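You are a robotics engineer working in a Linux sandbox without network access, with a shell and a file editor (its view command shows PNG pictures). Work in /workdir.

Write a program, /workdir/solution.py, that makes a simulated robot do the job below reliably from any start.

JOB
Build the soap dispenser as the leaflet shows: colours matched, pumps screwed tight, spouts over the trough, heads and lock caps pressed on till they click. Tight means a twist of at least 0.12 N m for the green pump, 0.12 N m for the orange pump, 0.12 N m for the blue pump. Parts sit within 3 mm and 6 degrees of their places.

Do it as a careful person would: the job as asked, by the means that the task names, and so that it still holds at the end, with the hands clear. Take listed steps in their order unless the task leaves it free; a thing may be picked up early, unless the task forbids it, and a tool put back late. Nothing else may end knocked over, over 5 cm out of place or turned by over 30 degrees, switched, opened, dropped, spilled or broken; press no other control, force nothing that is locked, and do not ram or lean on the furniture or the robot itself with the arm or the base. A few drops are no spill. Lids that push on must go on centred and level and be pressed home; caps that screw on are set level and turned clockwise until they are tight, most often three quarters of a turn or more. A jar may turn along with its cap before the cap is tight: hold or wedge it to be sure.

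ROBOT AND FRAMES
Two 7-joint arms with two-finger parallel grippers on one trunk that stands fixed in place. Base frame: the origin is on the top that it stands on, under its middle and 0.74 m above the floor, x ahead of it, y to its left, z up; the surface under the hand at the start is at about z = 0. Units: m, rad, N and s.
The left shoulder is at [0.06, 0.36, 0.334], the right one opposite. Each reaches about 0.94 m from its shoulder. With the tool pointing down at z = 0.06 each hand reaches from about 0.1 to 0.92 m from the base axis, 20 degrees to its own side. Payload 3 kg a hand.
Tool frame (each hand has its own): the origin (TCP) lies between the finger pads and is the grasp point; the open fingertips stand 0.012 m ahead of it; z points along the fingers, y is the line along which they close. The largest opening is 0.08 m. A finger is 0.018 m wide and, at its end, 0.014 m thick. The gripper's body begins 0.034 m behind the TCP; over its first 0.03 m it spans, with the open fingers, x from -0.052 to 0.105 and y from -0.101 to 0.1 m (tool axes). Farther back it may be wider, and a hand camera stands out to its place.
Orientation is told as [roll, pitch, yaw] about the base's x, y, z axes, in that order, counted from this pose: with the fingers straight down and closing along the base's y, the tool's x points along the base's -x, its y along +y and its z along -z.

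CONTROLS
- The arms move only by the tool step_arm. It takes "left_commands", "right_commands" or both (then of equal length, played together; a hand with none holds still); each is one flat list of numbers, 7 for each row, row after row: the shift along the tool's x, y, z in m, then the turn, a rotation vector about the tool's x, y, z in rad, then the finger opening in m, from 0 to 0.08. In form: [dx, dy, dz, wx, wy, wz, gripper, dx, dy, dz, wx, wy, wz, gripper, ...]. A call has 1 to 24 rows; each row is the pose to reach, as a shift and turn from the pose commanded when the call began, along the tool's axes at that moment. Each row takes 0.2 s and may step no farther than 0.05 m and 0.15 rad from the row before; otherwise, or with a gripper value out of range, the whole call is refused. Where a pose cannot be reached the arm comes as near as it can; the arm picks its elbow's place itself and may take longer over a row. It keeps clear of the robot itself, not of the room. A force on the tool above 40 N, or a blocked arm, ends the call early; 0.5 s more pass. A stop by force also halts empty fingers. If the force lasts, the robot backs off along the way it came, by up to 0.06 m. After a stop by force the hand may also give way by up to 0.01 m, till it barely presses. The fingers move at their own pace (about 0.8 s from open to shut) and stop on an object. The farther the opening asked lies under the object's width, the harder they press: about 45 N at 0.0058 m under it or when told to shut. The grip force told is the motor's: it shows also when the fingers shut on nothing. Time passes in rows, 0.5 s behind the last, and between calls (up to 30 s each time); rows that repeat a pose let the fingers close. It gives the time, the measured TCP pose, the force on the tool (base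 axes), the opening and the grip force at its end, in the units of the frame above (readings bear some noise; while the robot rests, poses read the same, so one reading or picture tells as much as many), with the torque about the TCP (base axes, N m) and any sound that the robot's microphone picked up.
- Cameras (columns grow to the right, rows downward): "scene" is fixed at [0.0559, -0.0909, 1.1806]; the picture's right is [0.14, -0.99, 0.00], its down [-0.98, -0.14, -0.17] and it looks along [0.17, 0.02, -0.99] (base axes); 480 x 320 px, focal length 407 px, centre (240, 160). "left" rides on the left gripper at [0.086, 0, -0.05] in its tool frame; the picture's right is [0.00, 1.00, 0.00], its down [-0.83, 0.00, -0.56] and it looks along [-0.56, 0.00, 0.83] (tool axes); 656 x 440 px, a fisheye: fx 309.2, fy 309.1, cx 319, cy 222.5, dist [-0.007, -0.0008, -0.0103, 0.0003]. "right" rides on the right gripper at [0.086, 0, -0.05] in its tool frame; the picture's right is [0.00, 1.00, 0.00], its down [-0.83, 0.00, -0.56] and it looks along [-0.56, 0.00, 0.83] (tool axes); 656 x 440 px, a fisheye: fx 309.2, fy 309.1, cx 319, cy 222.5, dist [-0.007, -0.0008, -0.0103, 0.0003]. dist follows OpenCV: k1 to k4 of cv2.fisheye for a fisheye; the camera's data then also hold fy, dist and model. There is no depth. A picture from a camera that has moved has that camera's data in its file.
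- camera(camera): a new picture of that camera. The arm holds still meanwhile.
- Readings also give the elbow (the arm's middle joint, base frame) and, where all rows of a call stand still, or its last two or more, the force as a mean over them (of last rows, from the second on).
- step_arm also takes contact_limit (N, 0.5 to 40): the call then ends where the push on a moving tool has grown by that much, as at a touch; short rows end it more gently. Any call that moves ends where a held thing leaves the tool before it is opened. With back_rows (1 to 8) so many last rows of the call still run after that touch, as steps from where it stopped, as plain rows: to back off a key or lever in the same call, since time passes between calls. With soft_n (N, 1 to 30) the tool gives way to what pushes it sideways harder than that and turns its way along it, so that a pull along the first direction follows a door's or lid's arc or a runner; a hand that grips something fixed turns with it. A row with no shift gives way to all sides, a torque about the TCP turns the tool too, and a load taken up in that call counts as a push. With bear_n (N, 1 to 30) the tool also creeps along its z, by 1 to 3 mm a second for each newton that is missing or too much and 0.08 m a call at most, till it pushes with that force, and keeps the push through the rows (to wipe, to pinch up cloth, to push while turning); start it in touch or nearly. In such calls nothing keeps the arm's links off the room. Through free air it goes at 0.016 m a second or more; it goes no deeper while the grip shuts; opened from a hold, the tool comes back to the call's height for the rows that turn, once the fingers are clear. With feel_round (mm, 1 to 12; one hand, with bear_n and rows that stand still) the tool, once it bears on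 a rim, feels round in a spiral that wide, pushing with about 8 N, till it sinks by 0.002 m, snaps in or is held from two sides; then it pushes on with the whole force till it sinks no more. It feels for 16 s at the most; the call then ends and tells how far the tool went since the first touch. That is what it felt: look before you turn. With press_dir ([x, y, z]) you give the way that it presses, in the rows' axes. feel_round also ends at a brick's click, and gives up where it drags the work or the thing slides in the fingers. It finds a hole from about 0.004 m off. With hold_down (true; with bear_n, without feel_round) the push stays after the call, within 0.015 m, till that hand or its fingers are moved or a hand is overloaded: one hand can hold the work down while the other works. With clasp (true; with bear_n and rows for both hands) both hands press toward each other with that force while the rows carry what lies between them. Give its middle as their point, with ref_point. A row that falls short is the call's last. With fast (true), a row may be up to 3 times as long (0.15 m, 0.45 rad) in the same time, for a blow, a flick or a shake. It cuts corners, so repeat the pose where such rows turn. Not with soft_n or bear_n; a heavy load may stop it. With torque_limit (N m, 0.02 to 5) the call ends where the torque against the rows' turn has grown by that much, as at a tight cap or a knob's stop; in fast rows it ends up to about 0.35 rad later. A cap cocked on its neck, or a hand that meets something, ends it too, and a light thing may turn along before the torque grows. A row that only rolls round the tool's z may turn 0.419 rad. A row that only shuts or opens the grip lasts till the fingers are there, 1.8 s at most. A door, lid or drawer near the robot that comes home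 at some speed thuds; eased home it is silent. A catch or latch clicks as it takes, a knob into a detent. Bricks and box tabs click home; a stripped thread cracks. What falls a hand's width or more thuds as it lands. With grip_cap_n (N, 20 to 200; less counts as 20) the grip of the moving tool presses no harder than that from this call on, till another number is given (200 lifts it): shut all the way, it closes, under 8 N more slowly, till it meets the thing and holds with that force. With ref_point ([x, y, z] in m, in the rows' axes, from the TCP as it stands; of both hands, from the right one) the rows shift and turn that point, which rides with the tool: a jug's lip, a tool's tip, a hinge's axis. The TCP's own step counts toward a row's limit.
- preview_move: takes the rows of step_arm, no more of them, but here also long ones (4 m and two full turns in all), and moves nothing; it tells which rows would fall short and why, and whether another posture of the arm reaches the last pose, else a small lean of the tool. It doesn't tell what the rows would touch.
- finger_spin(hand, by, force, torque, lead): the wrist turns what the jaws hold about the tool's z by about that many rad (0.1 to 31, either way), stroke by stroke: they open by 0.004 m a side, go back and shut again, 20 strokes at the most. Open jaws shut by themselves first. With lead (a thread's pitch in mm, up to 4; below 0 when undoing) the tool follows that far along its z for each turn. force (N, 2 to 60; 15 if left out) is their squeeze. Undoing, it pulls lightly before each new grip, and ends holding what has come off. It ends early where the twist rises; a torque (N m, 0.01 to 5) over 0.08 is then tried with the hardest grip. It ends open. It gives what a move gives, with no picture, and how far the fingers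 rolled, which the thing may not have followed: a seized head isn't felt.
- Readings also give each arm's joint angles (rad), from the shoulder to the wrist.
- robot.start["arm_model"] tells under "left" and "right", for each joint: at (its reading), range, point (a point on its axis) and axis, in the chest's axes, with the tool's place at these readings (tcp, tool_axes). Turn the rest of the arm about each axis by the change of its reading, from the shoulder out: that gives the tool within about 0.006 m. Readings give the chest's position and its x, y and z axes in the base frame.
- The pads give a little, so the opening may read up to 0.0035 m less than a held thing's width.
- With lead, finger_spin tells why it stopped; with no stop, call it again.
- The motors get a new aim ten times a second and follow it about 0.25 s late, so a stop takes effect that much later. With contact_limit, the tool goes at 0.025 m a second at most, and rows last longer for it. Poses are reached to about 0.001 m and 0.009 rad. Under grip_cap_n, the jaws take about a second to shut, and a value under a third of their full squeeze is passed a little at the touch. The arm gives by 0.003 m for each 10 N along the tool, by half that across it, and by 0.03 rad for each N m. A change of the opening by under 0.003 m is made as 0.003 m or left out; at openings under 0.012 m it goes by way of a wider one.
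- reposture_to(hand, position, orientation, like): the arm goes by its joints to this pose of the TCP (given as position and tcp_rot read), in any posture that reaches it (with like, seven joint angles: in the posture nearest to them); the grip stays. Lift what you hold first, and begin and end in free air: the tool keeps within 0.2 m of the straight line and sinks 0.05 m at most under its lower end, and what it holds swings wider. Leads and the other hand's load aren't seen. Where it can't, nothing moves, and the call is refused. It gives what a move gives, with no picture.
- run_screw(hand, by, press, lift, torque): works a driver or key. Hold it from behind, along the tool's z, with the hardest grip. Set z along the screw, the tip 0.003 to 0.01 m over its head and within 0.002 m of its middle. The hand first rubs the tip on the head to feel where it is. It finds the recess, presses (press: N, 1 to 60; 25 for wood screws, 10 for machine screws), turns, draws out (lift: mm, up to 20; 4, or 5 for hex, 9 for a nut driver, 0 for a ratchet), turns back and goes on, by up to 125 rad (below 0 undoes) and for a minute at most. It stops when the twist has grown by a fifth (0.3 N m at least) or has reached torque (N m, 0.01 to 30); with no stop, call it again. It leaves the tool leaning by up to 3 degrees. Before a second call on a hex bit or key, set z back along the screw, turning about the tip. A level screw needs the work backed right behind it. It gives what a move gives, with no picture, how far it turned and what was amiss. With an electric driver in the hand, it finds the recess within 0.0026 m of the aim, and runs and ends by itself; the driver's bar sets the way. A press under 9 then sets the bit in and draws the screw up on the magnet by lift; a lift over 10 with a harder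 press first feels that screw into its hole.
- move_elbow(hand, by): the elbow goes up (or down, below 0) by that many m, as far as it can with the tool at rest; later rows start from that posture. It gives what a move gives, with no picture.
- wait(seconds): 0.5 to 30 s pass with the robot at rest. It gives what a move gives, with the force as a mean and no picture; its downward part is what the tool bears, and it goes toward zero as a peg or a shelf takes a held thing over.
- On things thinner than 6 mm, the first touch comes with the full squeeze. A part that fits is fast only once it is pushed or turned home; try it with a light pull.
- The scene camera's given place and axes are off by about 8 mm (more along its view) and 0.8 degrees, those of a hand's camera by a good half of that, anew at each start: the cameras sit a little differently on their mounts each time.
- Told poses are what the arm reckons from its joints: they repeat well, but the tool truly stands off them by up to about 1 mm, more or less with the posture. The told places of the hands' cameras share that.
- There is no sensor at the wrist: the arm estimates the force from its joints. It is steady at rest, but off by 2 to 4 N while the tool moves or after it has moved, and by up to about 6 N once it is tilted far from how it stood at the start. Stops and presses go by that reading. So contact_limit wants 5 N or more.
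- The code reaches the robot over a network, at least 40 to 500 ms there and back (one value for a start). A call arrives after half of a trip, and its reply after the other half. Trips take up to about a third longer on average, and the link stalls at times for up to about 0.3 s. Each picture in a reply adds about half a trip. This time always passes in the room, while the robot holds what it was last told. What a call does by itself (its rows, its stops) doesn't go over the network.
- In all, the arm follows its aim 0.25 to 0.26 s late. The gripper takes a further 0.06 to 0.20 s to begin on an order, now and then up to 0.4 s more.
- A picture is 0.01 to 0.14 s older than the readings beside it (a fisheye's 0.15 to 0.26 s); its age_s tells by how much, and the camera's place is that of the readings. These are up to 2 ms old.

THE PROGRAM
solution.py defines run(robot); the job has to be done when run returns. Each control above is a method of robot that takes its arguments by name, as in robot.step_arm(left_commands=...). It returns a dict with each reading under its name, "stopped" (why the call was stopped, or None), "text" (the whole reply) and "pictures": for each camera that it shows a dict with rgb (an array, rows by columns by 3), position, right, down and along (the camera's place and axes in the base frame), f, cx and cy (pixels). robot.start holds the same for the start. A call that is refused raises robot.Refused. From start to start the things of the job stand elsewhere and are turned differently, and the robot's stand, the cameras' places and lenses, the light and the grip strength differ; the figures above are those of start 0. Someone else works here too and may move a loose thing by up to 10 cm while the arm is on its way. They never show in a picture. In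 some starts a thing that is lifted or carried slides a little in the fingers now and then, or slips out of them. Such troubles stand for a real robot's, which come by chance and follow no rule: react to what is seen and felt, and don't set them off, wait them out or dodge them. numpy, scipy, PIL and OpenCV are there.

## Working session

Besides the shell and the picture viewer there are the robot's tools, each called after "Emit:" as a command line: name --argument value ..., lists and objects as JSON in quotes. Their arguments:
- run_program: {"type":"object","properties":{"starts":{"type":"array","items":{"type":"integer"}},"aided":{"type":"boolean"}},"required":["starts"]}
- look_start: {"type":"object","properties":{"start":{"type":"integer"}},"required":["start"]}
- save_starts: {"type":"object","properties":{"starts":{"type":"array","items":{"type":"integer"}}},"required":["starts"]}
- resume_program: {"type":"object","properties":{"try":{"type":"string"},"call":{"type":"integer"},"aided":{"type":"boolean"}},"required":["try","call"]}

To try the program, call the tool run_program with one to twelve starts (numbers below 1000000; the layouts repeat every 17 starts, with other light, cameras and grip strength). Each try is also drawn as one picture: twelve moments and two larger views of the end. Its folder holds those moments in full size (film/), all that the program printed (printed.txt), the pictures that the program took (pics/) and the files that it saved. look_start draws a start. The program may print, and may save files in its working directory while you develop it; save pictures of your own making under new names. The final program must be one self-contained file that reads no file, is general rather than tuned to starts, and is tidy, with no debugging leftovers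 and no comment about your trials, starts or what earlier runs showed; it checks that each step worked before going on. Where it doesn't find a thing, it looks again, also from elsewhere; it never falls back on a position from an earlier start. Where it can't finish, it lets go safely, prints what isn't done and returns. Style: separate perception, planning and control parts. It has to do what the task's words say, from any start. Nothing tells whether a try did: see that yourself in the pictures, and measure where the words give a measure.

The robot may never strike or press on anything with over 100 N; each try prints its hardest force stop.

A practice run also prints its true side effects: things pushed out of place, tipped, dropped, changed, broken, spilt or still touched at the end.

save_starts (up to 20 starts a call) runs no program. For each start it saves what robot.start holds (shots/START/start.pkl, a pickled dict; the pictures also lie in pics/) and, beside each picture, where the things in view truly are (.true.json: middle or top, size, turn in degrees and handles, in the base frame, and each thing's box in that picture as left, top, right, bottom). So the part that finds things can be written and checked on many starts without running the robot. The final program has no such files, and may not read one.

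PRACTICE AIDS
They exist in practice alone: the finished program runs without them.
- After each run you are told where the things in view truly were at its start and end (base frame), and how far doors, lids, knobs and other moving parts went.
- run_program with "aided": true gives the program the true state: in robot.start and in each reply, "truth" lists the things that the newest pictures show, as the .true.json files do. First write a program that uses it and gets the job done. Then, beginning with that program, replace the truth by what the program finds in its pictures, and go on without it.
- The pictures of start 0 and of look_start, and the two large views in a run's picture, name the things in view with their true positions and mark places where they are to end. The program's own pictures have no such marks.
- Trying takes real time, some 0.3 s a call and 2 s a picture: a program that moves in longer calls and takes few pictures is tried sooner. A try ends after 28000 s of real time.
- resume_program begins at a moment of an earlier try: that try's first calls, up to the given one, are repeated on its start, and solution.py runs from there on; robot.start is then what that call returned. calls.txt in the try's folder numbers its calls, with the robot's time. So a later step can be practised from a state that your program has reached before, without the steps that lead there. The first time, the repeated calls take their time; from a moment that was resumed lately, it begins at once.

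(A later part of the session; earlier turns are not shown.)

```bash
cd /workdir; cat src/g_plan.py
```

```text
# ======================================================================================
# Planning: free space, postures, paths and transfers
# ======================================================================================

# Balls that cover the right arm: link, centre in the link's frame, radius (mm). The left arm is its mirror image.
BALLS = np.array([
    (0, 0, 0, 25, 88), (0, 0, 0, 70, 88), (0, 0, 0, 140, 74), (1, 0, 0, -130, 65), (1, 0, -30, -60, 65),
    (1, 0, -70, 0, 64), (1, 0, 0, 0, 64), (2, 0, 0, 70, 64), (2, 0, -60, 35, 62), (2, 0, -120, 0, 62),
    (2, 0, -180, 0, 62), (3, 0, 0, -90, 60), (3, 40, 25, -45, 58), (3, 83, 55, 0, 58), (4, 0, 0, 0, 58),
    (4, 0, 0, 55, 58), (4, -40, 45, 25, 58), (4, -83, 95, 0, 60), (5, 0, 0, -230, 60), (5, 0, 40, -180, 50),
    (5, 0, 75, -130, 38), (5, 0, 85, -75, 40), (5, 0, 80, 0, 54), (5, 0, 30, 0, 54), (6, 0, 0, 0, 54),
    (6, 45, 0, 0, 50), (6, 88, 35, 0, 50), (6, 88, -12, 0, 50), (7, 0, 0, 70, 48)])
BALL_LINKS, BALL_RADII = BALLS[:, 0], MM * BALLS[:, 4]
MIRROR = np.where(np.isin(BALL_LINKS, (2, 4, 6))[:, None], (1, 1, -1), (1, -1, 1))
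BALL_CENTRES = {"right": MM * BALLS[:, 1:4], "left": MM * BALLS[:, 1:4] * MIRROR}
TRUNK_BALLS, MOVING_BALLS, WRIST_BALLS, ARM_BALLS = slice(0, 10), slice(5, None), slice(20, None), slice(0, 21)

# The plates of the arms, and the foot and the pole of the scene camera.
ROBOT_FITTINGS = Boxes.spanning(
    [((-0.095, 0.08), (side * 0.265, side * 0.455), (0, 0.025)) for side in (-1, 1)]
    + [((-0.045, 0.045), (-0.045, 0.045), (0, 0.06)), ((-0.06, 0.035), (-0.035, 0.035), (0, 0.092)),
       ((-0.1, 0.076), (-0.028, 0.028), (0.09, 0.111)), ((-0.2, 0.022), (-0.028, 0.028), (0.1, 0.3)),
       ((-0.25, 0), (-0.035, 0.035), (0.3, 1.2))])
ROBOT_FEET = Boxes.joined([ROBOT_FITTINGS, Boxes.spanning([((-0.03, 0.13), (side * 0.285, side * 0.435), (0, 0.1)) for side in (-1, 1)])])

FINGER_GAP = 0.0008     # least room at work: for the fingers,
PALM_GAP = 0.0025       # for the rest of the hand,
LINK_GAP = 0.02         # and for the arm
SELF_GAP = 0.0145       # between the parts of one arm
OTHER_GAP = 0.03        # between the two arms
TRAVEL_GAP = 0.025      # room wanted round the hand and its load on the way
JOINT_SLACK = 0.05
AGILITY = 0.035
ROLL = 0.02             # how far a part may settle after it is laid down
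PARK = np.array([0, -0.55, 0, -1.75, 0, 1.2, math.pi / 4])
PEER = np.array([0, -0.4, 0, -1.9, 0, 0.95, math.pi / 4])
DOWNWARD = 0.6          # pitch of the tool at which its camera looks straight down


def ball_centres(hand, frames):
    links = frames[..., BALL_LINKS, :3, :]
    return (links[..., :3] @ BALL_CENTRES[hand][:, :, None])[..., 0] + links[..., 3]


def ball_gap(centres, radii, other_centres, other_radii):
    apart = np.linalg.norm(centres[..., :, None, :] - other_centres[..., None, :, :], axis=-1)
    return (apart - radii[:, None] - other_radii).min((-1, -2))


def arm_balls(postures):
    """Centres and radii of the balls that cover both arms."""
    return np.vstack([np.c_[ball_centres(hand, ARMS[hand].frames(postures[hand])), BALL_RADII] for hand in HANDS])


def walls(ahead, left):
    return Boxes.spanning([((ahead, 2), (-2, 2), (0, 2)), ((-2, 2), (left, 2), (0, 2))])


def blanket(height, beyond=-2):
    """A layer that stands for whatever may be on the table."""
    return Boxes.spanning([((beyond, 2), (-2, 2), (-1, height))])


class Space:
    """The free space of one arm among the given things, above the given height and beside the other arm."""

    def __init__(self, world, hand, things, above=0.0, other_posture=PARK):
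        self.arm = ARMS[hand]
        self.posture = world.postures[hand]
        frames = ARMS[OTHER[hand]].frames(other_posture)
        self.other_centres = ball_centres(OTHER[hand], frames)
        room = [blanket(above), ROBOT_FITTINGS, world.room, hand_boxes(WIDEST).at(frames[-1]).grown(0.01)]
        self.obstacles = Boxes.joined(room + [thing.hull for thing in things])

    def gap(self, boxes, tools, enough=TRAVEL_GAP):
        """Room round boxes that ride with the tool, at each of the tool's poses."""
        return boxes.at(np.asarray(tools)).gaps_to(self.obstacles, enough).min(-1)

    def lets_work(self, tools, opening):
        return self.gap(PALM, tools, 0.01).min() > PALM_GAP and self.gap(fingers(opening), tools, 0.003).min() > FINGER_GAP

    def arm_gap(self, frames, boxes):
        """Room to spare round the links, and between the parts of the robot."""
        centres = ball_centres(self.arm.hand, frames)
        moving, radii = centres[..., MOVING_BALLS, :], BALL_RADII[MOVING_BALLS]
        low, high = self.obstacles.bounds()
        cloud, margin = moving.reshape(-1, len(radii), 3), radii[:, None] + LINK_GAP + 0.03
        within = (low[:, None] < cloud.max(0) + margin) & (high[:, None] > cloud.min(0) - margin)
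        near = self.obstacles[within.all(2).any(1)]
        to_room = (near.gaps_to_points(moving).min(-1, initial=1) - radii).min(-1) - LINK_GAP
        hand = boxes.at(frames[..., -1, :, :])
        to_hand = (hand.gaps_to_points(centres[..., ARM_BALLS, :]).min(-1) - BALL_RADII[ARM_BALLS]).min(-1) - SELF_GAP
        to_trunk = ball_gap(centres[..., WRIST_BALLS, :], BALL_RADII[WRIST_BALLS], centres[..., TRUNK_BALLS, :], BALL_RADII[TRUNK_BALLS])
        other_radii = BALL_RADII + np.where(BALL_LINKS > 0, OTHER_GAP, SELF_GAP)
        to_other = np.minimum((hand.gaps_to_points(self.other_centres).min(-1) - other_radii).min(-1),
                              ball_gap(moving, radii, self.other_centres, other_radii))
        return np.minimum.reduce([to_room, to_hand, to_trunk - SELF_GAP, to_other])

    def strain(self, postures):
        """How awkward the postures are: near a joint's limit, stretched out, folded up or twisted."""
        slack = np.maximum(self.arm.slack(postures), 0.01)
        stretch, fold = np.maximum(postures[..., 3] + 1.5, 0), np.maximum(-2.8 - postures[..., 3], 0)
        return 0.04 / slack + 1.2 * stretch ** 2 + 8 * fold + 0.08 * postures[..., 2] ** 2 + 0.08 * postures[..., 4] ** 2

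    def course(self, tools, boxes=PALM, postures=None):
        """The easiest way for the arm to carry the tool through the poses: its cost and its posture at each."""
        tools = densely(tools)
        postures = self.arm.postures(tools[0]) if postures is None else postures
        postures = postures[self.arm.slack(postures) > JOINT_SLACK]
        postures = postures[np.argsort(self.strain(postures))]
        tracks = postures[::max(1, len(postures) // 40), None]
        for tool in tools[1:]:
            if len(tracks):
                postures, reached = self.arm.follow(tracks[:, -1], tool)
                good = reached & (self.arm.slack(postures) > JOINT_SLACK) & (postures[:, 3] < -0.55)
                good &= np.abs(postures - tracks[:, -1]).max(1) < 0.5
                tracks = np.concatenate([tracks, postures[:, None]], 1)[good]
        costs = self.strain(tracks).max(1) + 0.05 * np.abs(tracks[:, -1] - self.posture).max(1)
        best = None
        for first in range(0, len(tracks), 8):
            some = np.argsort(costs)[first:first + 8]
            if best and costs[some[0]] > best[0]:
                break
            frames = self.arm.frames(tracks[some])
            for index, gap, agility in zip(some, self.arm_gap(frames, boxes).min(1), self.arm.agility(frames).min(1)):
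                cost = costs[index] + 15 * max(0, 0.03 - gap) + 30 * max(0, 2 * AGILITY - agility)
                if gap > 0 and agility > AGILITY and (not best or cost < best[0]):
                    best = cost, tracks[index]
        return best

    def detours(self, goal):
        """Random postures through which a path may lead: beside the straight way, and with the tool near its ends."""
        ends = np.array([self.posture, goal])
        vias = ends[0] + RANDOM.uniform(-0.3, 1.3, (250, 1)).clip(0, 1) * (ends[1] - ends[0])
        vias += RANDOM.uniform(0, 1, (250, 1)) * (PARK - vias) * (0.3, 1, 0.5, 1, 0.5, 1, 0.1)
        vias += RANDOM.uniform(0, 0.4, (250, 1)) * RANDOM.normal(size=(250, 7))
        jacobians = self.arm.jacobian(self.arm.frames(ends))
        for steps in (np.linalg.pinv(jacobians, 0.03)[..., :3], np.linalg.pinv(jacobians[:, :3] * (np.arange(7) < 4), 0.03)):
            near_ends = ends[:, None] + RANDOM.normal((0, 0, 0.1), 0.08, (2, 40, 3)) @ steps.swapaxes(1, 2)
            vias = np.vstack([vias, *near_ends])
        return vias[self.arm.slack(vias) > np.minimum(0.08, self.arm.slack(ends).min() - 0.01)]

    def path(self, goal, boxes, above):
        """Postures that lead by straight joint moves from the present one to the goal, or None.

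        The arm keeps above the given height. Where an end lacks room or height, the way may lack as much near that end.
        """
        def rooms(frames):
            tools, balls = frames[:, -1], (ball_centres(self.arm.hand, frames)[..., 2] - BALL_RADII)[:, MOVING_BALLS]
            return (np.c_[self.gap(boxes, tools), boxes.at(tools).bounds()[0][..., 2].min(1) - above],
                    np.c_[self.arm_gap(frames, boxes), balls.min(1) - LINK_GAP - above])

        ends = self.arm.frames(np.array([self.posture, goal]))
        hand_ends, link_ends = rooms(ends)
        hand_ends -= 0.3 * np.abs(hand_ends) + 0.001
        link_least = np.minimum(0, link_ends.min(0) - 0.002)
        agility = min(AGILITY, 0.7 * self.arm.agility(ends).min())

        def free(postures):
            frames = self.arm.frames(postures)
            away = np.linalg.norm(frames[:, None, -1, :3, 3] - ends[:, -1, :3, 3], axis=2)
            hand_least = np.minimum((hand_ends + 0.1 * away[..., None]).min(1), TRAVEL_GAP - 0.001)
            hand_rooms, link_rooms = rooms(frames)
            return (hand_rooms > hand_least).all(1) & (link_rooms > link_least).all(1) & (self.arm.agility(frames) > agility)

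        @functools.cache
        def linked(i, j):
            count = 2 + int(np.abs(nodes[i] - nodes[j]).sum() / 0.04)
            postures = np.linspace(nodes[i], nodes[j], count)
            return free(postures[count // 8::max(1, count // 4)]).all() and free(postures).all()

        nodes = np.array([self.posture, goal])
        if linked(0, 1):
            return [goal]
        vias = self.detours(goal)
        nodes = np.vstack([nodes, vias[free(vias)]])
        lengths = np.linalg.norm(nodes[:, None] - nodes, axis=2) + 0.3
        for _ in range(1500):
            total, before = csgraph.dijkstra(lengths, indices=0, return_predecessors=True)
            if np.isinf(total[1]):
                break
            route = [1]
            while route[0]:
                route.insert(0, before[route[0]])
            blocked = next((step for step in zip(route, route[1:]) if not linked(*sorted(step))), None)
            if blocked is None:
                return list(nodes[route[1:]])
            lengths[blocked] = lengths[blocked[::-1]] = 0
        return None


def densely(tools, step=0.02, turn=0.2):
    """The poses with more between them, on straight lines."""
    dense = [tools[0]]
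    for a, b in zip(tools, tools[1:]):
        count = math.ceil(max(distance(a, b) / step, angle_between(a, b) / turn, 0.01))
        dense += between(a, b, np.arange(1, count + 1) / count)
    return dense


def hand_boxes(opening, part=None, held=None):
    """Boxes round the hand and round the part that it holds, in the tool's frame."""
    return Boxes.joined([PALM, fingers(opening)] + ([part.kind.shape.hull.at(held)] if part else []))


@dataclass
class Load:
    """A part in a hand."""
    part: Thing
    grip: Grip
    held: np.ndarray        # the part's pose in the tool's frame
    origin: np.ndarray      # where it was taken from


@dataclass
class Visit:
    """How the hand comes to a part's place: the tool's poses from there outward, and the posture at the last."""
    place: np.ndarray
    tools: list
    posture: np.ndarray
    cost: float
    short: float = 0.0      # the part is let go that far over its place


@dataclass
class Transfer:
    """One carry of a part, to its seat or to a free spot of the table."""
    part: Thing
    hand: str
    grip: Grip
    take: Visit
    leave: Visit = None
    seats: bool = False

    @property
    def cost(self):
        return self.grip.cost + self.take.cost + (self.leave.cost if self.leave else 0)


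def ways_out(tool, rise, boxes):
    """Ways from a working pose into free air, with their costs: straight up, on along the fingers, over the clutter."""
    clear = raised(tool, rise + 0.006)
    back = -tool[:3, 2]
    steps = ((0.04, 0), (0, 0.04), (0.07, 0), (0.1, 0), (0.14, 0), (0.02, 0))
    for index, (along, up) in enumerate(steps):
        bend = shifted(clear, along * back + (0, 0, up))
        lacking = max(0, CLUTTER + TRAVEL_GAP - boxes.at(bend).bounds()[0][:, 2].min())
        for rest in sorted({lacking, lacking + 0.04, lacking / 2, 0}):
            yield 0.02 * index + 4 * abs(rest - lacking), [tool, clear, bend, raised(bend, rest)]


def visit(space, part, places, held, opening, rise):
    """The best visit to one of the places, for a part that lies at held in the tool's frame."""
    loaded = hand_boxes(opening, part, held)
    outer = Boxes.joined([loaded, fingers(WIDEST)])
    load = part.kind.shape.hull.at(held)
    working = np.array(places) @ inverse(held)
    palm_gaps, finger_gaps = space.gap(PALM, working, 0.015), space.gap(fingers(opening), working, 0.003)
    crowding = 25 * (0.015 - palm_gaps) + 100 * (0.003 - finger_gaps)
    fitting = np.flatnonzero((palm_gaps > PALM_GAP) & (finger_gaps > FINGER_GAP))
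    reached = [(crowding[index] + course[0], index) for index in fitting for course in [space.course([working[index]], loaded)] if course]
    best = None
    for least, index in sorted(reached)[:6]:
        if best and least + 0.15 > best.cost:
            break
        costs, ways = zip(*ways_out(working[index], rise, outer))
        rooms = space.gap(outer, [way[-1] for way in ways])
        costs = costs + 40 * (TRAVEL_GAP - rooms) + crowding[index]
        for cost, room, tools in sorted(zip(costs, rooms, ways), key=lambda option: option[0]):
            if best and cost > best.cost:
                break
            if room > 0.008 and space.lets_work(densely(tools, 0.01), opening):
                course = space.gap(load, densely(tools[1:], 0.01)[1:], 0.003).min() > 0.001 and space.course(tools, loaded)
                if course:
                    if not best or cost + course[0] < best.cost:
                        best = Visit(places[index], tools, course[1][-1], cost + course[0])
                    break
    return best


def spaces_among(world, things):
    return {hand: Space(world, hand, things) for hand in HANDS}


def taking(space, part, start, grip):
    """The best visit that takes the part at start with this grip, or None."""
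    held = inverse(grip.tool)
    if (space.arm.hand, grip) in part.failed or PALM.gaps_to(part.kind.shape.hull.at(held), 0.01).min() < PALM_GAP:
< truncated lines 289-329 >
...ostures):
            rated.append((min(room, space.arm_gap(space.arm.frames(postures), PALM).max()), grip))
    return list(dict.fromkeys(grip for room, grip in sorted(rated, key=lambda option: -option[0]) if room > 0))[:30]


def free_grips(space, part, count=4000):
    """Grips from any side, on any two opposite faces, that have room where the part lies. Central and deep ones cost less."""
    hull, middle, found = part.kind.shape.hull, part.kind.shape.outline.poses[0][:3, 3], []
    for axis, width, low, high in part.kind.pinches:
        points, backs = MM * RANDOM.uniform(low, high, (count, 3)), RANDOM.uniform(0, FINGER_AHEAD - MM, count)
        across = pose(turn=((0, 0, math.pi / 2), (0, 0, 0), (math.pi / 2, 0, 0))[axis])
        tools = np.array([pose(point) @ across @ planar(yaw=math.pi * (index % 2)) @ pose(turn=(0, angle, 0)) @ planar(z=-back)
                          for index, (point, back, angle) in enumerate(zip(points, backs, RANDOM.uniform(0, 2 * math.pi, count)))])
        turned = np.array(part.kind.symmetries)[RANDOM.integers(part.kind.turns, size=count)] @ tools
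        grip = Grip(None, width * MM, ROUGH)
        rooms = np.minimum(room_for(space, part.pose @ turned, grip.open),
                           hand_boxes(grip.width + 2 * MM).at(tools).gaps_to(hull, 0.01).min(-1) * 20)
        costs = ROUGH + 20 * np.linalg.norm(points - middle, axis=1) + 100 * backs + 150 * np.maximum(0.008 - rooms, 0)
        found += [replace(grip, tool=tools[index], cost=costs[index]) for index in np.flatnonzero(rooms > 0)[:150]]
    return found


def leaving(space, part, place, grip, held, rise):
    """The best visit that leaves the part at the place, or a little over it where the fingers need the room."""
    for short in sorted({0, part.kind.fall}):
        leave = visit(space, part, alike(part, raised(place, short)), held, grip.open, max(rise - short, 0.004))
        if leave:
            return replace(leave, place=raised(leave.place, -short), short=short)
    return None


class Seating:
    """The ways to carry a part to its seat in one grip, among the given things."""

    def __init__(self, world, part, things):
        self.part, self.goal, self.spaces = part, world.goal(part), spaces_among(world, things)
        self.leave = functools.cache(self._leave)

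    def _leave(self, hand, grip):
        return leaving(self.spaces[hand], self.part, self.goal, grip, inverse(grip.tool), self.part.kind.entry)

    def _reached_with(self, grips):
        return any((hand, grip) not in self.part.failed and self.leave(hand, grip) for grip in grips for hand in HANDS)

    def grips(self):
        """The grips worth trying: the usual ones, or odd ones where those do not reach the seat; none if it is shut off."""
        grips = self.part.kind.fine_grips
        if not self._reached_with(grips):
            grips = odd_grips(self.spaces, self.part, raised(self.goal, self.part.kind.fall), False)
        return sorted(grips, key=lambda grip: grip.cost) if self._reached_with(grips) else []

    def cheapest(self, start):
        """The cheapest way from start, or None."""
        best = None
        for grip, hand in itertools.product(self.grips, HANDS):
            if best and grip.cost + 0.2 > best.cost:
                break
            take = self.leave(hand, grip) and taking(self.spaces[hand], self.part, start, grip)
            way = take and Transfer(self.part, hand, grip, take, self.leave(hand, grip), True)
            if way and (not best or way.cost < best.cost):
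                best = way
        return best


def easiest_takes(world, part, things, count, grips=None):
    ways = itertools.islice(takes(spaces_among(world, things), part, part.pose, grips or part.kind.grips), count)
    return sorted(ways, key=lambda way: way.cost)


def ease(world, part, things):
    return min([way.cost for way in easiest_takes(world, part, things, 2)], default=np.inf)


def at_its_turn(world, part):
    """The other things as they will stand once all parts before this one are seated."""
    earlier = world.parts[:world.parts.index(part)]
    return [replace(other, pose=world.goal(other)) for other in earlier] + world.besides(part, *earlier)


def can_rest(part, grip, rest):
    """Whether the hand keeps clear of the table when it holds the part in this rest."""
    tools = np.array(alike(part, raised(rest, part.kind.fall))) @ grip.tool
    palm, tips = (boxes.at(tools).bounds()[0][..., 2].min(1) for boxes in (PALM, fingers(grip.open)))
    return np.any((palm > PALM_GAP) & (tips > FINGER_GAP))


def free_spots(world, part, hand, rest):
    """Places on the table for the part to rest so, far from everything else and handy for the hand; the best first.

    Chance decides between spots that are about as good, so that a second attempt differs from the first.
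    """
    low, high = np.maximum(world.table[0] + 0.15, (0.14, -0.75)), np.minimum(world.table[1] - 0.15, (0.62, 0.75))
    yaws = np.arange(0, 2 * math.pi / (1 if tilt_of(rest) else part.kind.turns), math.pi / 4)
    spots = np.array([planar(x, y, 0, yaw) for x in np.arange(low[0], high[0], 0.04)
                      for y in np.arange(low[1], high[1], 0.04) for yaw in yaws])
    low, high = part.kind.shape.outline.at(rest).bounds()
    column = Boxes.spanning(np.c_[low[0], high[0] + (0, 0, 0.1)])
    others = Boxes.joined([ROBOT_FEET] + [thing.hull for thing in world.besides(part)])
    room = column.at(spots).gaps_to(others, 0.12)[:, 0]
    reach = np.linalg.norm(spots[:, :2, 3] - ARMS[hand].base[:2, 3], axis=1)
    onward = np.linalg.norm(spots[:, :2, 3] - world.stand.pose[:2, 3], axis=1)
    costs = 4 * np.maximum(np.abs(reach - 0.45) - 0.12, 0) + onward - 12 * room + RANDOM.uniform(0, 0.15, len(spots))
    chosen = []
    for index in np.argsort(costs):
        if room[index] > 0.03 and all(distance(spots[index], spot) + 0.1 * angle_between(spots[index], spot) > 0.07 for spot in chosen):
            chosen.append(spots[index])
            yield spots[index] @ rest
            if len(chosen) == max(20, 5 * len(yaws)):
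                return


class Relaying:
    """The ways to set a part down on a free spot, from which it can go on to its seat.

    It is stood upright if that can be done. A plate, or a part that was found toppled, may be laid down instead.
    """

    def __init__(self, world, part, origin):
        self.world, self.part = world, part
        self.spaces = spaces_among(world, world.besides(part))
        self.seating = Seating(world, part, at_its_turn(world, part))
        self.uprights = [UPRIGHT] * (part.kind is not PUMP)
        self.lays = part.kind.lays * (part.kind is PLATE or tilt_of(origin) > 0.6)
        self.any_rests = (*self.uprights, *part.kind.lays, *part.kind.falls)
        self.stands_up = functools.cache(lambda hand, grip: self.upright(hand, grip, inverse(grip.tool)))

    def usable(self, grips, rests):
        return [grip for grip in grips if any(can_rest(self.part, grip, rest) for rest in rests)]

    def _visits(self, hand, grip, held, rests):
        """Visits to the free spots: the easy ones as they come, then the others."""
        hard = []
        for rest in rests:
            for place in free_spots(self.world, self.part, hand, rest) if can_rest(self.part, grip, rest) else ():
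                leave = leaving(self.spaces[hand], self.part, place, grip, held, 0)
                if leave and leave.cost < 2.5:
                    yield leave
                elif leave:
                    hard.append(leave)
        yield from sorted(hard, key=lambda leave: leave.cost)[:4]

    def upright(self, hand, grip, held, limit=np.inf):
        """A visit that leaves the part upright where it can be seated for less than the limit, or None."""
        for leave in self._visits(hand, grip, held, self.uprights):
            onward = self.seating.cheapest(leave.place)
            if onward and onward.cost < limit:
                return leave
        return None

    def lying(self, hand, grip, held):
        """A visit that lays the part down where another grip can stand it up or seat it, or None."""
        righting = self.usable(self.part.kind.grips, self.uprights)
        for leave in self._visits(hand, grip, held, self.lays):
            place = settled(self.part, leave.place, ROLL)
            ways = takes(self.spaces, self.part, place, righting)
            if any(way.take.cost < 2 and self.stands_up(way.hand, way.grip) for way in ways) or self.seating.cheapest(place):
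                return leave
        return None

    def anyhow(self, hand, grip, held):
        """A visit that leaves the part in the open in any way, a different one each time; or None."""
        leaves = list(itertools.islice(self._visits(hand, grip, held, self.any_rests), 6))
        return leaves[RANDOM.integers(len(leaves))] if leaves else None


def relay(world, part, limit=np.inf, grips=None, anyhow=False):
    """A way to bring the part out into the open, or None."""
    relaying = Relaying(world, part, part.pose)
    stages = [(relaying.uprights, functools.partial(relaying.upright, limit=limit)),
              (relaying.lays * math.isinf(limit), relaying.lying), (relaying.any_rests * anyhow, relaying.anyhow)]
    for rests, leave in stages:
        usable = relaying.usable(grips or part.kind.grips, rests)
        for way in easiest_takes(world, part, world.besides(part), 12, usable)[:5] if usable and relaying.seating.grips else ():
            way.leave = leave(way.hand, way.grip, inverse(way.grip.tool))
            if way.leave:
                return way
    return None


def hemmed_in(world, part):
    """A way to bring a part out into the open that none of the usual grips can take, or None."""
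    spaces = spaces_among(world, world.besides(part))
    grips = odd_grips(spaces, part, part.pose, True) + (free_grips(spaces[HANDS[0]], part) if part.handled else [])
    return relay(world, part, grips=grips, anyhow=part.handled) if grips else None


def near(thing, other, reach):
    return thing.kind.shape.outline.at(thing.pose).gaps_to(other.kind.shape.outline.at(other.pose), reach)[0] < reach


def next_transfer(world, part):
    """The next carry on the way to seating the part, or None.

    A later part that the growing dispenser would shut in is fetched out first. A part that cannot go to its seat
    in one grip is set down in the open. If no hand can get at it or at its seat, a neighbour is.
    """
    loose = [other for other in world.parts if other is not part and other.loose]
    for other in loose:
        if near(other, world.stand, 0.12):
            later = ease(world, other, at_its_turn(world, other))
            now = ease(world, other, world.besides(other)) if later > 2 else later
            way = hemmed_in(world, other) if np.isinf(now) else later > now + 1.5 and relay(world, other)
            if way:
                return way
    seating = Seating(world, part, world.besides(part))
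    way = seating.cheapest(part.pose)
    if way and way.cost < way.take.cost + ROUGH:
        return way
    way = relay(world, part, way.cost - way.take.cost - 1 if way else np.inf) or way
    cramped = part if seating.grips else replace(part, pose=seating.goal)
    neighbours = sorted((other for other in loose if near(other, cramped, 0.1)), key=lambda other: distance(other.pose, cramped.pose))
    return way or next(filter(None, (relay(world, other) for other in neighbours)), None) or hemmed_in(world, part)


def placing(world, hand, load, seats):
    """Where a load goes: to its seat if that is wanted and can be done, or else to a free spot, or back."""
    part, grip, held, relaying = load.part, load.grip, load.held, Relaying(world, load.part, load.origin)
    space = relaying.spaces[hand]
    seat = seats and not grip.rough and leaving(space, part, world.goal(part), grip, held, part.kind.entry)
    leave = (seat or relaying.upright(hand, grip, held) or relaying.lying(hand, grip, held)
             or leaving(space, part, load.origin, grip, held, part.kind.lift) or relaying.anyhow(hand, grip, held))
    return Transfer(part, hand, grip, None, leave, bool(seat))


@dataclass
class Stance:
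    """How a hand works straight down on a seated part: the tool's poses from there upward, and its sweep to each side."""
    hand: str
    tools: list
    posture: np.ndarray
    sweep: float


def stance(world, part, height, opening, sweeps):
    """The easiest stance with the tool that high over the part's seat, or None."""
    best, boxes = (np.inf, None), hand_boxes(opening)
    for hand, space in spaces_among(world, world.besides(part)).items():
        for sweep, yaw in itertools.product(sweeps, np.radians(np.arange(0, 360, 30))):
            tool = world.goal(part) @ planar(z=height, yaw=yaw) @ TOOL_DOWN
            tools = [tool @ planar(yaw=sweep), tool @ planar(yaw=-sweep), tool @ planar(z=-0.06)]
            course = space.lets_work(densely(tools), opening) and space.course(tools, boxes)
            cost = course and course[0] + 2 * (sweeps[0] - sweep) - 100 * space.gap(fingers(opening), densely(tools), 0.008).min()
            if course and cost < best[0]:
                best = cost, Stance(hand, [tool, tools[-1]], course[1][-1], sweep)
    return best[1]


def sight(point, ray, yaw, pitch, mount):
    """The tool's pose at which the point lies at the end of the ray, which is told in the camera's frame."""
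    tool = planar(yaw=yaw) @ pose(turn=(0, pitch, 0)) @ TOOL_DOWN
    return shifted(tool, point - apply(tool @ mount, ray))


def vantages(world, hands, point, distances, count, taken=()):
    """Hands and postures that show the point from as many different sides as possible, in a handy order.

    A hand with a load looks past it.
    """
    options = []
    for hand in hands:
        space, boxes, mount = Space(world, hand.name, world.things, CLUTTER + 0.015), hand.boxes, hand.camera.mount
        ray = unit(np.array([0.7 if hand.load else 0, 0, 1]))
        for yaw, pitch in itertools.product(np.radians(np.arange(-135, 181, 45) + RANDOM.uniform(-15, 15)), (0, DOWNWARD)):
            for away in distances:
                tool = sight(point, away * ray, yaw, pitch, mount)
                course = space.gap(boxes, [tool])[0] >= TRAVEL_GAP and space.course([tool], boxes)
                if course:
                    options.append((course[0] + 3 * away, hand.name, course[1][-1], tool @ mount))
                    break
    chosen = []
    while options and len(chosen) < count:
        eyes = [*taken, *(option[3] for option in chosen)]
        novelty = [min([angle_between(eye, other) + 4 * distance(eye, other) for other in eyes], default=0) - cost
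                   for cost, _, _, eye in options]
        chosen.append(options.pop(np.argmax(novelty)))
    return [(hand, posture) for _, hand, posture, _ in sorted(chosen, key=lambda option: (option[1], option[2][6]))]
```

```bash
cd /workdir; sed -n 284,335p src/g_plan.py
```

```text
def taking(space, part, start, grip):
    """The best visit that takes the part at start with this grip, or None."""
    held = inverse(grip.tool)
    if (space.arm.hand, grip) in part.failed or PALM.gaps_to(part.kind.shape.hull.at(held), 0.01).min() < PALM_GAP:
        return None
    places = [place @ grip.landing @ held for place in alike(part, start)]
    return visit(space, part, places, held, grip.open, max(part.kind.lift, part.kind.entry * part.askew))


def takes(spaces, part, start, grips):
    """The ways to take the part at start, the plainest grips first."""
    for grip, hand in itertools.product(sorted(grips, key=lambda grip: grip.cost), HANDS):
        take = taking(spaces[hand], part, start, grip)
        if take:
            yield Transfer(part, hand, grip, take)


def varied(grip, turn, rough):
    """A grip near the given one. A rough one may also be askew and off centre."""
    spare = min(abs(grip.drag) + 0.003, (WIDEST - grip.width - 0.008) / 2)
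    rise, shift, tilt, slew, drag = RANDOM.uniform(-1, 1, 5) * (0.002, 0.004, 0.11, 0.13 * rough, 0.005 * rough)
    tool = turn @ raised(grip.tool, rise) @ pose((shift, 0, 0), (0, tilt, 0))
    return Grip(tool, grip.width, max(grip.cost, ROUGH * rough), np.clip(grip.drag + drag, -spare, spare), slew)


def room_for(space, tools, opening):
    """Room to spare round the hand at each of the tool's poses; that round the fingers counts more."""
    feet = arm_balls({hand: PARK for hand in HANDS})[np.tile(BALL_LINKS == 0, 2)]
    return np.minimum.reduce([(PALM.at(tools).gaps_to_points(feet[:, :3]).min(-1) - feet[:, 3]).min(-1) - SELF_GAP,
                              space.gap(PALM, tools) - PALM_GAP, 4 * (space.gap(fingers(opening), tools) - FINGER_GAP)])


def odd_grips(spaces, part, place, rough):
    """For a cramped place: the roomiest of many grips that lie between the usual ones."""
    fitting, rated = [], []
    for usual in part.kind.grips if rough else part.kind.fine_grips:
        odd = [varied(usual, turn, rough) for turn in part.kind.symmetries * (240 // part.kind.turns)]
        tools = np.array([place @ grip.landing for grip in odd])
        rooms = room_for(spaces[HANDS[0]], tools, usual.open)
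        fitting += [(rooms[index], odd[index], tools[index]) for index in np.flatnonzero(rooms > 0)[:40]]
    for index, space in itertools.product(RANDOM.permutation(len(fitting))[:400], spaces.values()):
        room, grip, tool = fitting[index]
        postures = space.arm.postures(tool, 40)
        postures = postures[space.arm.slack(postures) > JOINT_SLACK]
        if len(postures):
            rated.append((min(room, space.arm_gap(space.arm.frames(postures), PALM).max()), grip))
    return list(dict.fromkeys(grip for room, grip in sorted(rated, key=lambda option: -option[0]) if room > 0))[:30]


def free_grips(space, part, count=4000):
    """Grips from any side, on any two opposite faces, that have room where the part lies. Central and deep ones cost less."""
```

```bash
cd /workdir; cat src/j_job.py
```

```text
# ======================================================================================
# The job: building the dispenser
# ======================================================================================

ATTEMPTS = 12
GOES_ON = {PUMP: BOTTLE, HEAD: PUMP}
LEAD = 0.0032 / (2 * math.pi)       # of a pump's thread, for each radian
THREAD = 11.0                       # a pump is not expected to be tight before it has turned that far
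LEAN = math.radians(2.2)            # a plate that seems to lean more may sink against the side of its slot
CLOSE = (0.2, 0.26, 0.33)           # distances for a close look
TIGHT = 0.4                         # well over the twist that is asked, since its reading is coarse


def corrected(tools, first):
    """The poses, moved together so that they begin at first."""
    return [first @ inverse(tools[0]) @ tool for tool in tools]


def far_apart(a, b):
    return distance(a, b) > 8 * MM or angle_between(a, b) > 0.15


def screwed(tool, turn):
    return tool @ planar(z=LEAD * turn, yaw=turn)


def lost(part):
    """The trouble that a part is not seen where it should be. One that has been handled may have toppled."""
    if part.handled:
        part.on, part.askew, part.fast = None, True, False
    return Trouble(f"the {part} is not where it should be")


class Builder:
    """Carries out the steps of the leaflet and checks each of them."""

    def __init__(self, robot):
        self.robot, self.world = robot, World()
        self.crew = Crew(robot, self.world)
        self.scout = Scout(self.world, self.crew)

    def build(self):
        self.scout.calibrate(self.scout.learn_room())
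        self.scout.survey(recalibrate=True)
        for part in self.world.parts:
            for attempt in range(ATTEMPTS):
                try:
                    if attempt:
                        self.recover(afresh=attempt % 2 == 0)
                    self.install(part)
                    break
                except Trouble as trouble:
                    print(f"{part}: {trouble}")
            else:
                return

    def install(self, part):
        for _ in range(10):
            if not part.seated:
                self.carry(part)
            elif not part.fast:
                (self.screw if part.kind is PUMP else self.tap_home if part.kind.proud else self.inspect)(part)
            if part.done:
                return
        raise Trouble("it does not get to its seat")

    def recover(self, afresh):
        """Gets the hands clear and finds out what has changed. To begin afresh, a load is set down first."""
        for hand in self.crew:
            hand.retreat()
        hand = self.crew.loaded
        if hand:
            part, grip = hand.load.part, hand.load.grip
            if self.scout.seek_stand(hand) and not afresh:
                return
            self.set_down()
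            part.failed.add((hand.name, grip))
        self.scout.survey()

    def set_down(self):
        for _ in range(3):
            hand = self.crew.loaded
            if hand:
                self.put(placing(self.world, hand.name, hand.load, False))

    def carry(self, part):
        """One carry that brings the part nearer to its seat."""
        world, hand = self.world, self.crew.loaded
        if world.stand.pose is None or part.pose is None:
            raise Trouble("it is nowhere to be seen")
        if hand:
            self.put(placing(world, hand.name, hand.load, hand.load.part is part))
            return
        way = next_transfer(world, part)
        if not way:
            part.failed.clear()
            raise Trouble("no hand can get at it")
        try:
            if not self.take(way):
                return
        except Blocked:
            way.part.failed.add((way.hand, way.grip))
            if self.crew.hands[way.hand].stopped != OUT_OF_REACH:
                raise
        else:
            self.put(way)

    def take(self, way):
        """Picks the part up. Tells whether it did: one that is not quite where it was thought to be needs a new plan."""
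        world, part, believed = self.world, way.part, way.part.pose
        hand = self.crew.hands[way.hand]
        views = self.scout.views_of(part.pose[:3, 3], CLOSE, 2, [hand]) if part.askew and part.handled else []
        views.append(self.crew.bring(way.hand, way.take.posture).look())
        if part.on:
            sighted(world, part.on, views)
        if not sighted(world, part, views):
            raise lost(part)
        if far_apart(part.pose, believed):
            return False
        hand.open_to(way.grip.open)
        hand.way_out = [part.pose @ inverse(believed) @ tool for tool in way.take.tools]
        if not hand.creep(*hand.way_out[-1:1:-1]):
            raise Blocked("something is in the way")
        if not examine(world, part, views + [hand.look()]):
            raise lost(part)
        if far_apart(part.pose, believed):
            return False
        tools = hand.way_out = [part.pose @ inverse(believed) @ tool for tool in way.take.tools]
        to_table = fingers(way.grip.open).at(tools[0]).bounds()[0][:, 2].min() < 1.5 * MM
        free = hand.creep(tools[1]) and hand.creep(raised(tools[0], -2 * MM * to_table), gently=to_table)
        if not free and distance(hand.pose, tools[0]) > 2.5 * MM:
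            raise Blocked("something is in the way")
        if not hand.close_on(part, way.grip):
            hand.open_to(way.grip.open)
            raise Blocked("the fingers missed it")
        if not hand.retreat():
            hand.let_go()
            hand.way_out, part.askew = tools, True
            raise Blocked(f"the {part} does not come free")
        return True

    def aim(self, hand, way, closely):
        """Looks at the part in the fingers and at its seat. Gives the part's place and the tool's pose for it."""
        world, part, place, view = self.world, way.part, way.leave.place, hand.look()
        hand.load.held = fit_in_hand(world, part, hand.load.held, view).pose
        if way.seats:
            if not (confirm(world, world.stand, [view], 1, or_hide=True) if closely else
                    sighted(world, world.stand, [self.look_past_load(hand) if part.kind in (TROUGH, BAR) else view])):
                raise Trouble("the stand is not where it was")
            place = world.goal(part, place)
            if closely and part.kind in GOES_ON:
                below = world.part(GOES_ON[part.kind], part.colour)
                confirm(world, below, [view], 0.7)
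                place[:2, 3] = below.pose[:2, 3]
        return place, place @ inverse(hand.load.held)

    def look_past_load(self, hand):
        """A long part in the hand hides the stand, unless the hand steps aside."""
        space, here = Space(self.world, hand.name, self.world.things), hand.aim
        for side in (0.06, -0.06, 0):
            aside = shifted(here, side * self.world.stand.pose[:3, 1])
            if space.gap(hand.boxes, [aside])[0] > 0.01 and space.course([here, aside], hand.boxes, hand.posture[None]):
                break
        hand.move(aside)
        return hand.look()

    def put(self, way):
        """Brings the part in the hand to its place and lets go of it, unless that needs a new plan."""
        world, part, kind, leave = self.world, way.part, way.part.kind, way.leave
        if not leave:
            raise Trouble(f"there is no room to set the {part} down")
        hand = self.crew.bring(way.hand, leave.posture)
        place, tool = self.aim(hand, way, closely=False)
        if far_apart(raised(tool, leave.short), leave.tools[0]):
            return
        hand.way_out = corrected(leave.tools, raised(tool, leave.short))
        above = min(kind.entry, 0.021) + 0.004 if way.seats else leave.short + 0.008
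        if not hand.creep(*hand.way_out[-1:0:-1], raised(tool, above)):
            above = hand.pose[2, 3] - tool[2, 3] + 0.004
            if above > kind.entry + 0.016 or not hand.move(raised(tool, above)):
                raise Trouble("something is in the way")
        place, tool = self.aim(hand, way, closely=True)
        low, high = kind.shape.outline.bounds()
        hand.steer(raised(tool, above), apply(hand.load.held, [(low[0, 0], 0, 0), (high[0, 0], 0, 0)]))
        hand.creep(raised(hand.aim, (leave.short or -0.005) - above), gently=True)
        if way.seats:
            self.seat(hand, leave.short)
        hand.way_out = corrected(leave.tools, hand.aim)
        hand.let_go()
        part.pose, part.on = (place, world.stand) if way.seats else (settled(part, place, ROLL), None)
        part.failed.clear()
        self.check(hand, part)

    def seat(self, hand, short):
        """Feels the part into its seat if it has touched down on a rim, and presses it home if it clicks in."""
        part = hand.load.part

        def height():
            return part.pose[2, 3] - part.seat[2, 3] - part.kind.proud - short

        rim = min(part.kind.entry - part.kind.proud - short, part.kind.snag)
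        for _ in range(3):
            before = height()
            if before < min(0.003, rim / 3) or hand.clicked:
                break
            hand.bear(10, feel_round=4)
            if height() > before - 1.5 * MM:
                break
        if part.kind in (CAP, HEAD):
            for force in (15, 22, 30, 30):
                if not hand.clicked and height() < rim + 4 * MM:
                    hand.bear(force)
            part.fast = hand.clicked
        if not part.fast and height() > 0.6 * rim:
            raise Trouble("it does not go into its seat")
        if short and height() < -MM:
            hand.move(raised(hand.aim, -height()))

    def check(self, hand, part):
        """Leaves a part that was just let go, and makes sure that it has stayed where it was put."""
        hand.move(*hand.way_out[1:3])
        views = [hand.look()]
        hand.retreat()
        if not part.seated:
            if not sighted(self.world, part, views):
                raise lost(part)
        elif not part.kind.proud:
            self.inspect(part, views, [hand])
        elif not part.fast:
            self.find_seated(part, views)

    def inspect(self, part, views=(), hands=None):
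        """Looks from several sides whether a part sits well. One that is caught on a rim or leans is to be set anew."""
        world = self.world
        views = [*views, *self.scout.views_of(part.pose[:3, 3], CLOSE, 3 - len(views), hands, unlike=views)]
        if not views or not sighted(world, world.stand, views):
            raise Trouble("the stand is not where it was")
        place = fit_in_seat(world, part, views)
        if place is None:
            raise lost(part)
        part.fast = sits(world, part, place) and (part.kind is not PLATE or tilt_of(place) < LEAN)
        if not part.fast:
            print(f"{part}: it does not sit well")
            part.pose, part.on, part.askew = place, None, True

    def find_seated(self, part, views):
        """The pose of a part that is on its seat and is yet to be pressed or screwed home."""
        place = fit_in_seat(self.world, part, views)
        if place is None or not sits(self.world, part, place):
            raise lost(part)
        return place

    def work_on(self, part, height, opening, sweeps):
        """Brings a hand over a seated part. Gives the hand, the tool's pose for its work, and its sweep."""
        world, believed = self.world, self.world.stand.pose
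        plan = stance(world, part, height, opening, sweeps)
        if not plan:
            raise Trouble("no hand can get at it")
        hand = self.crew.bring(plan.hand, plan.posture)
        views = [hand.look()]
        if not sighted(world, world.stand, views) or far_apart(world.stand.pose, believed):
            raise Trouble("the stand is not where it was")
        tool = world.stand.pose @ inverse(believed) @ plan.tools[0]
        tool[:2, 3] = self.find_seated(part, views)[:2, 3]
        hand.open_to(opening)
        hand.way_out = corrected(plan.tools, tool)
        return hand, tool, plan.sweep

    def tap_home(self, part):
        """Presses a cap or a head home with the shut fingertips, harder than a push with a set force can."""
        top = part.kind.shape.outline.bounds()[1][0, 2]
        hand, tool, _ = self.work_on(part, top + FINGER_AHEAD, 0, [0])
        hand.clicked = False
        hand.creep(raised(tool, -0.003))
        for depth in (0.007, 0.01, 0.013):
            if not hand.clicked:
                hand.move(raised(hand.pose, -depth), step=0.002)
        part.fast = hand.clicked or hand.pose[2, 3] < tool[2, 3] + part.kind.proud / 2
        hand.retreat()
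        if not part.fast:
            raise Trouble("it does not click home")

    def screw(self, pump):
        """Turns the pump clockwise, stroke by stroke, till the twist is high and stays so."""
        opening = 0.042
        hand, tool, sweep = self.work_on(pump, 0.019, opening, [0.9, 0.6, 0.35])
        start, slack, tight = screwed(tool, -sweep), [], False
        hand.move(raised(start, 0.04))
        try:
            for count in range(math.ceil(THREAD / sweep) + 2):
                if not (hand.move(start) if count else hand.creep(start)):
                    raise Trouble("something is in the way")
                hand.open_to(0)
                if not hand.spans(pump.kind.grips[0].width):
                    raise Trouble("the fingers missed it")
                tight = self.stroke(hand, 2 * sweep, slack, TIGHT if pump.turned + 2 * sweep > THREAD else 2 * TIGHT)
                pump.turned += angle_between(start, hand.pose)
                hand.open_to(opening)
                if tight:
                    break
        finally:
            hand.open_to(opening)
            hand.way_out = [raised(hand.aim, 0.06)]
        hand.retreat()
        if not tight:
            raise Trouble("it turns without getting tight")
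        place = fit_in_seat(self.world, pump, [hand.look()]) if pump.turned < THREAD else None
        if place is not None and place[2, 3] > pump.seat[2, 3] + pump.kind.proud / 2:
            raise Trouble("it binds before it is down")
        pump.fast = True

    @staticmethod
    def stroke(hand, turn, slack, limit):
        """Turns what the hand grips; where it resists, in small steps. Tells whether the twist passes the limit and stays up.

        The readings of the twist that were taken without a load are gathered in slack.
        """
        def twist_after(step):
            hand.play([screwed(hand.aim, step)] * 2)
            return hand.torque[2] - np.mean(slack)

        start, twists = hand.aim, []
        slack.append(hand.torque[2])
        if hand.move(screwed(start, turn), torque_limit=0.2):
            slack.append(hand.torque[2])
        while len(twists) < 7 and angle_between(start, hand.aim) < turn - 0.05:
            twists.append(twist_after(0.07))
            if max(sum(twists[-count:]) / math.sqrt(count) for count in (1, 2, 3)) > limit:
                if twists[-1] > 1.5 * TIGHT or twist_after(0.03) + twist_after(0.03) > 1.3 * TIGHT:
                    return True
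        return False

    def finish(self):
        """Leaves nothing in the hands, takes them out of the way and tells what is not done."""
        for step in (self.set_down, self.crew.park):
            try:
                step()
            except (Trouble, self.robot.Refused) as trouble:
                print(trouble)
        missing = [str(part) for part in self.world.parts if not part.done]
        print("not done: " + ", ".join(missing) if missing else "the dispenser is built")


def run(robot):
    builder = Builder(robot)
    try:
        builder.build()
    except (Trouble, robot.Refused) as trouble:
        print(trouble)
    builder.finish()
```

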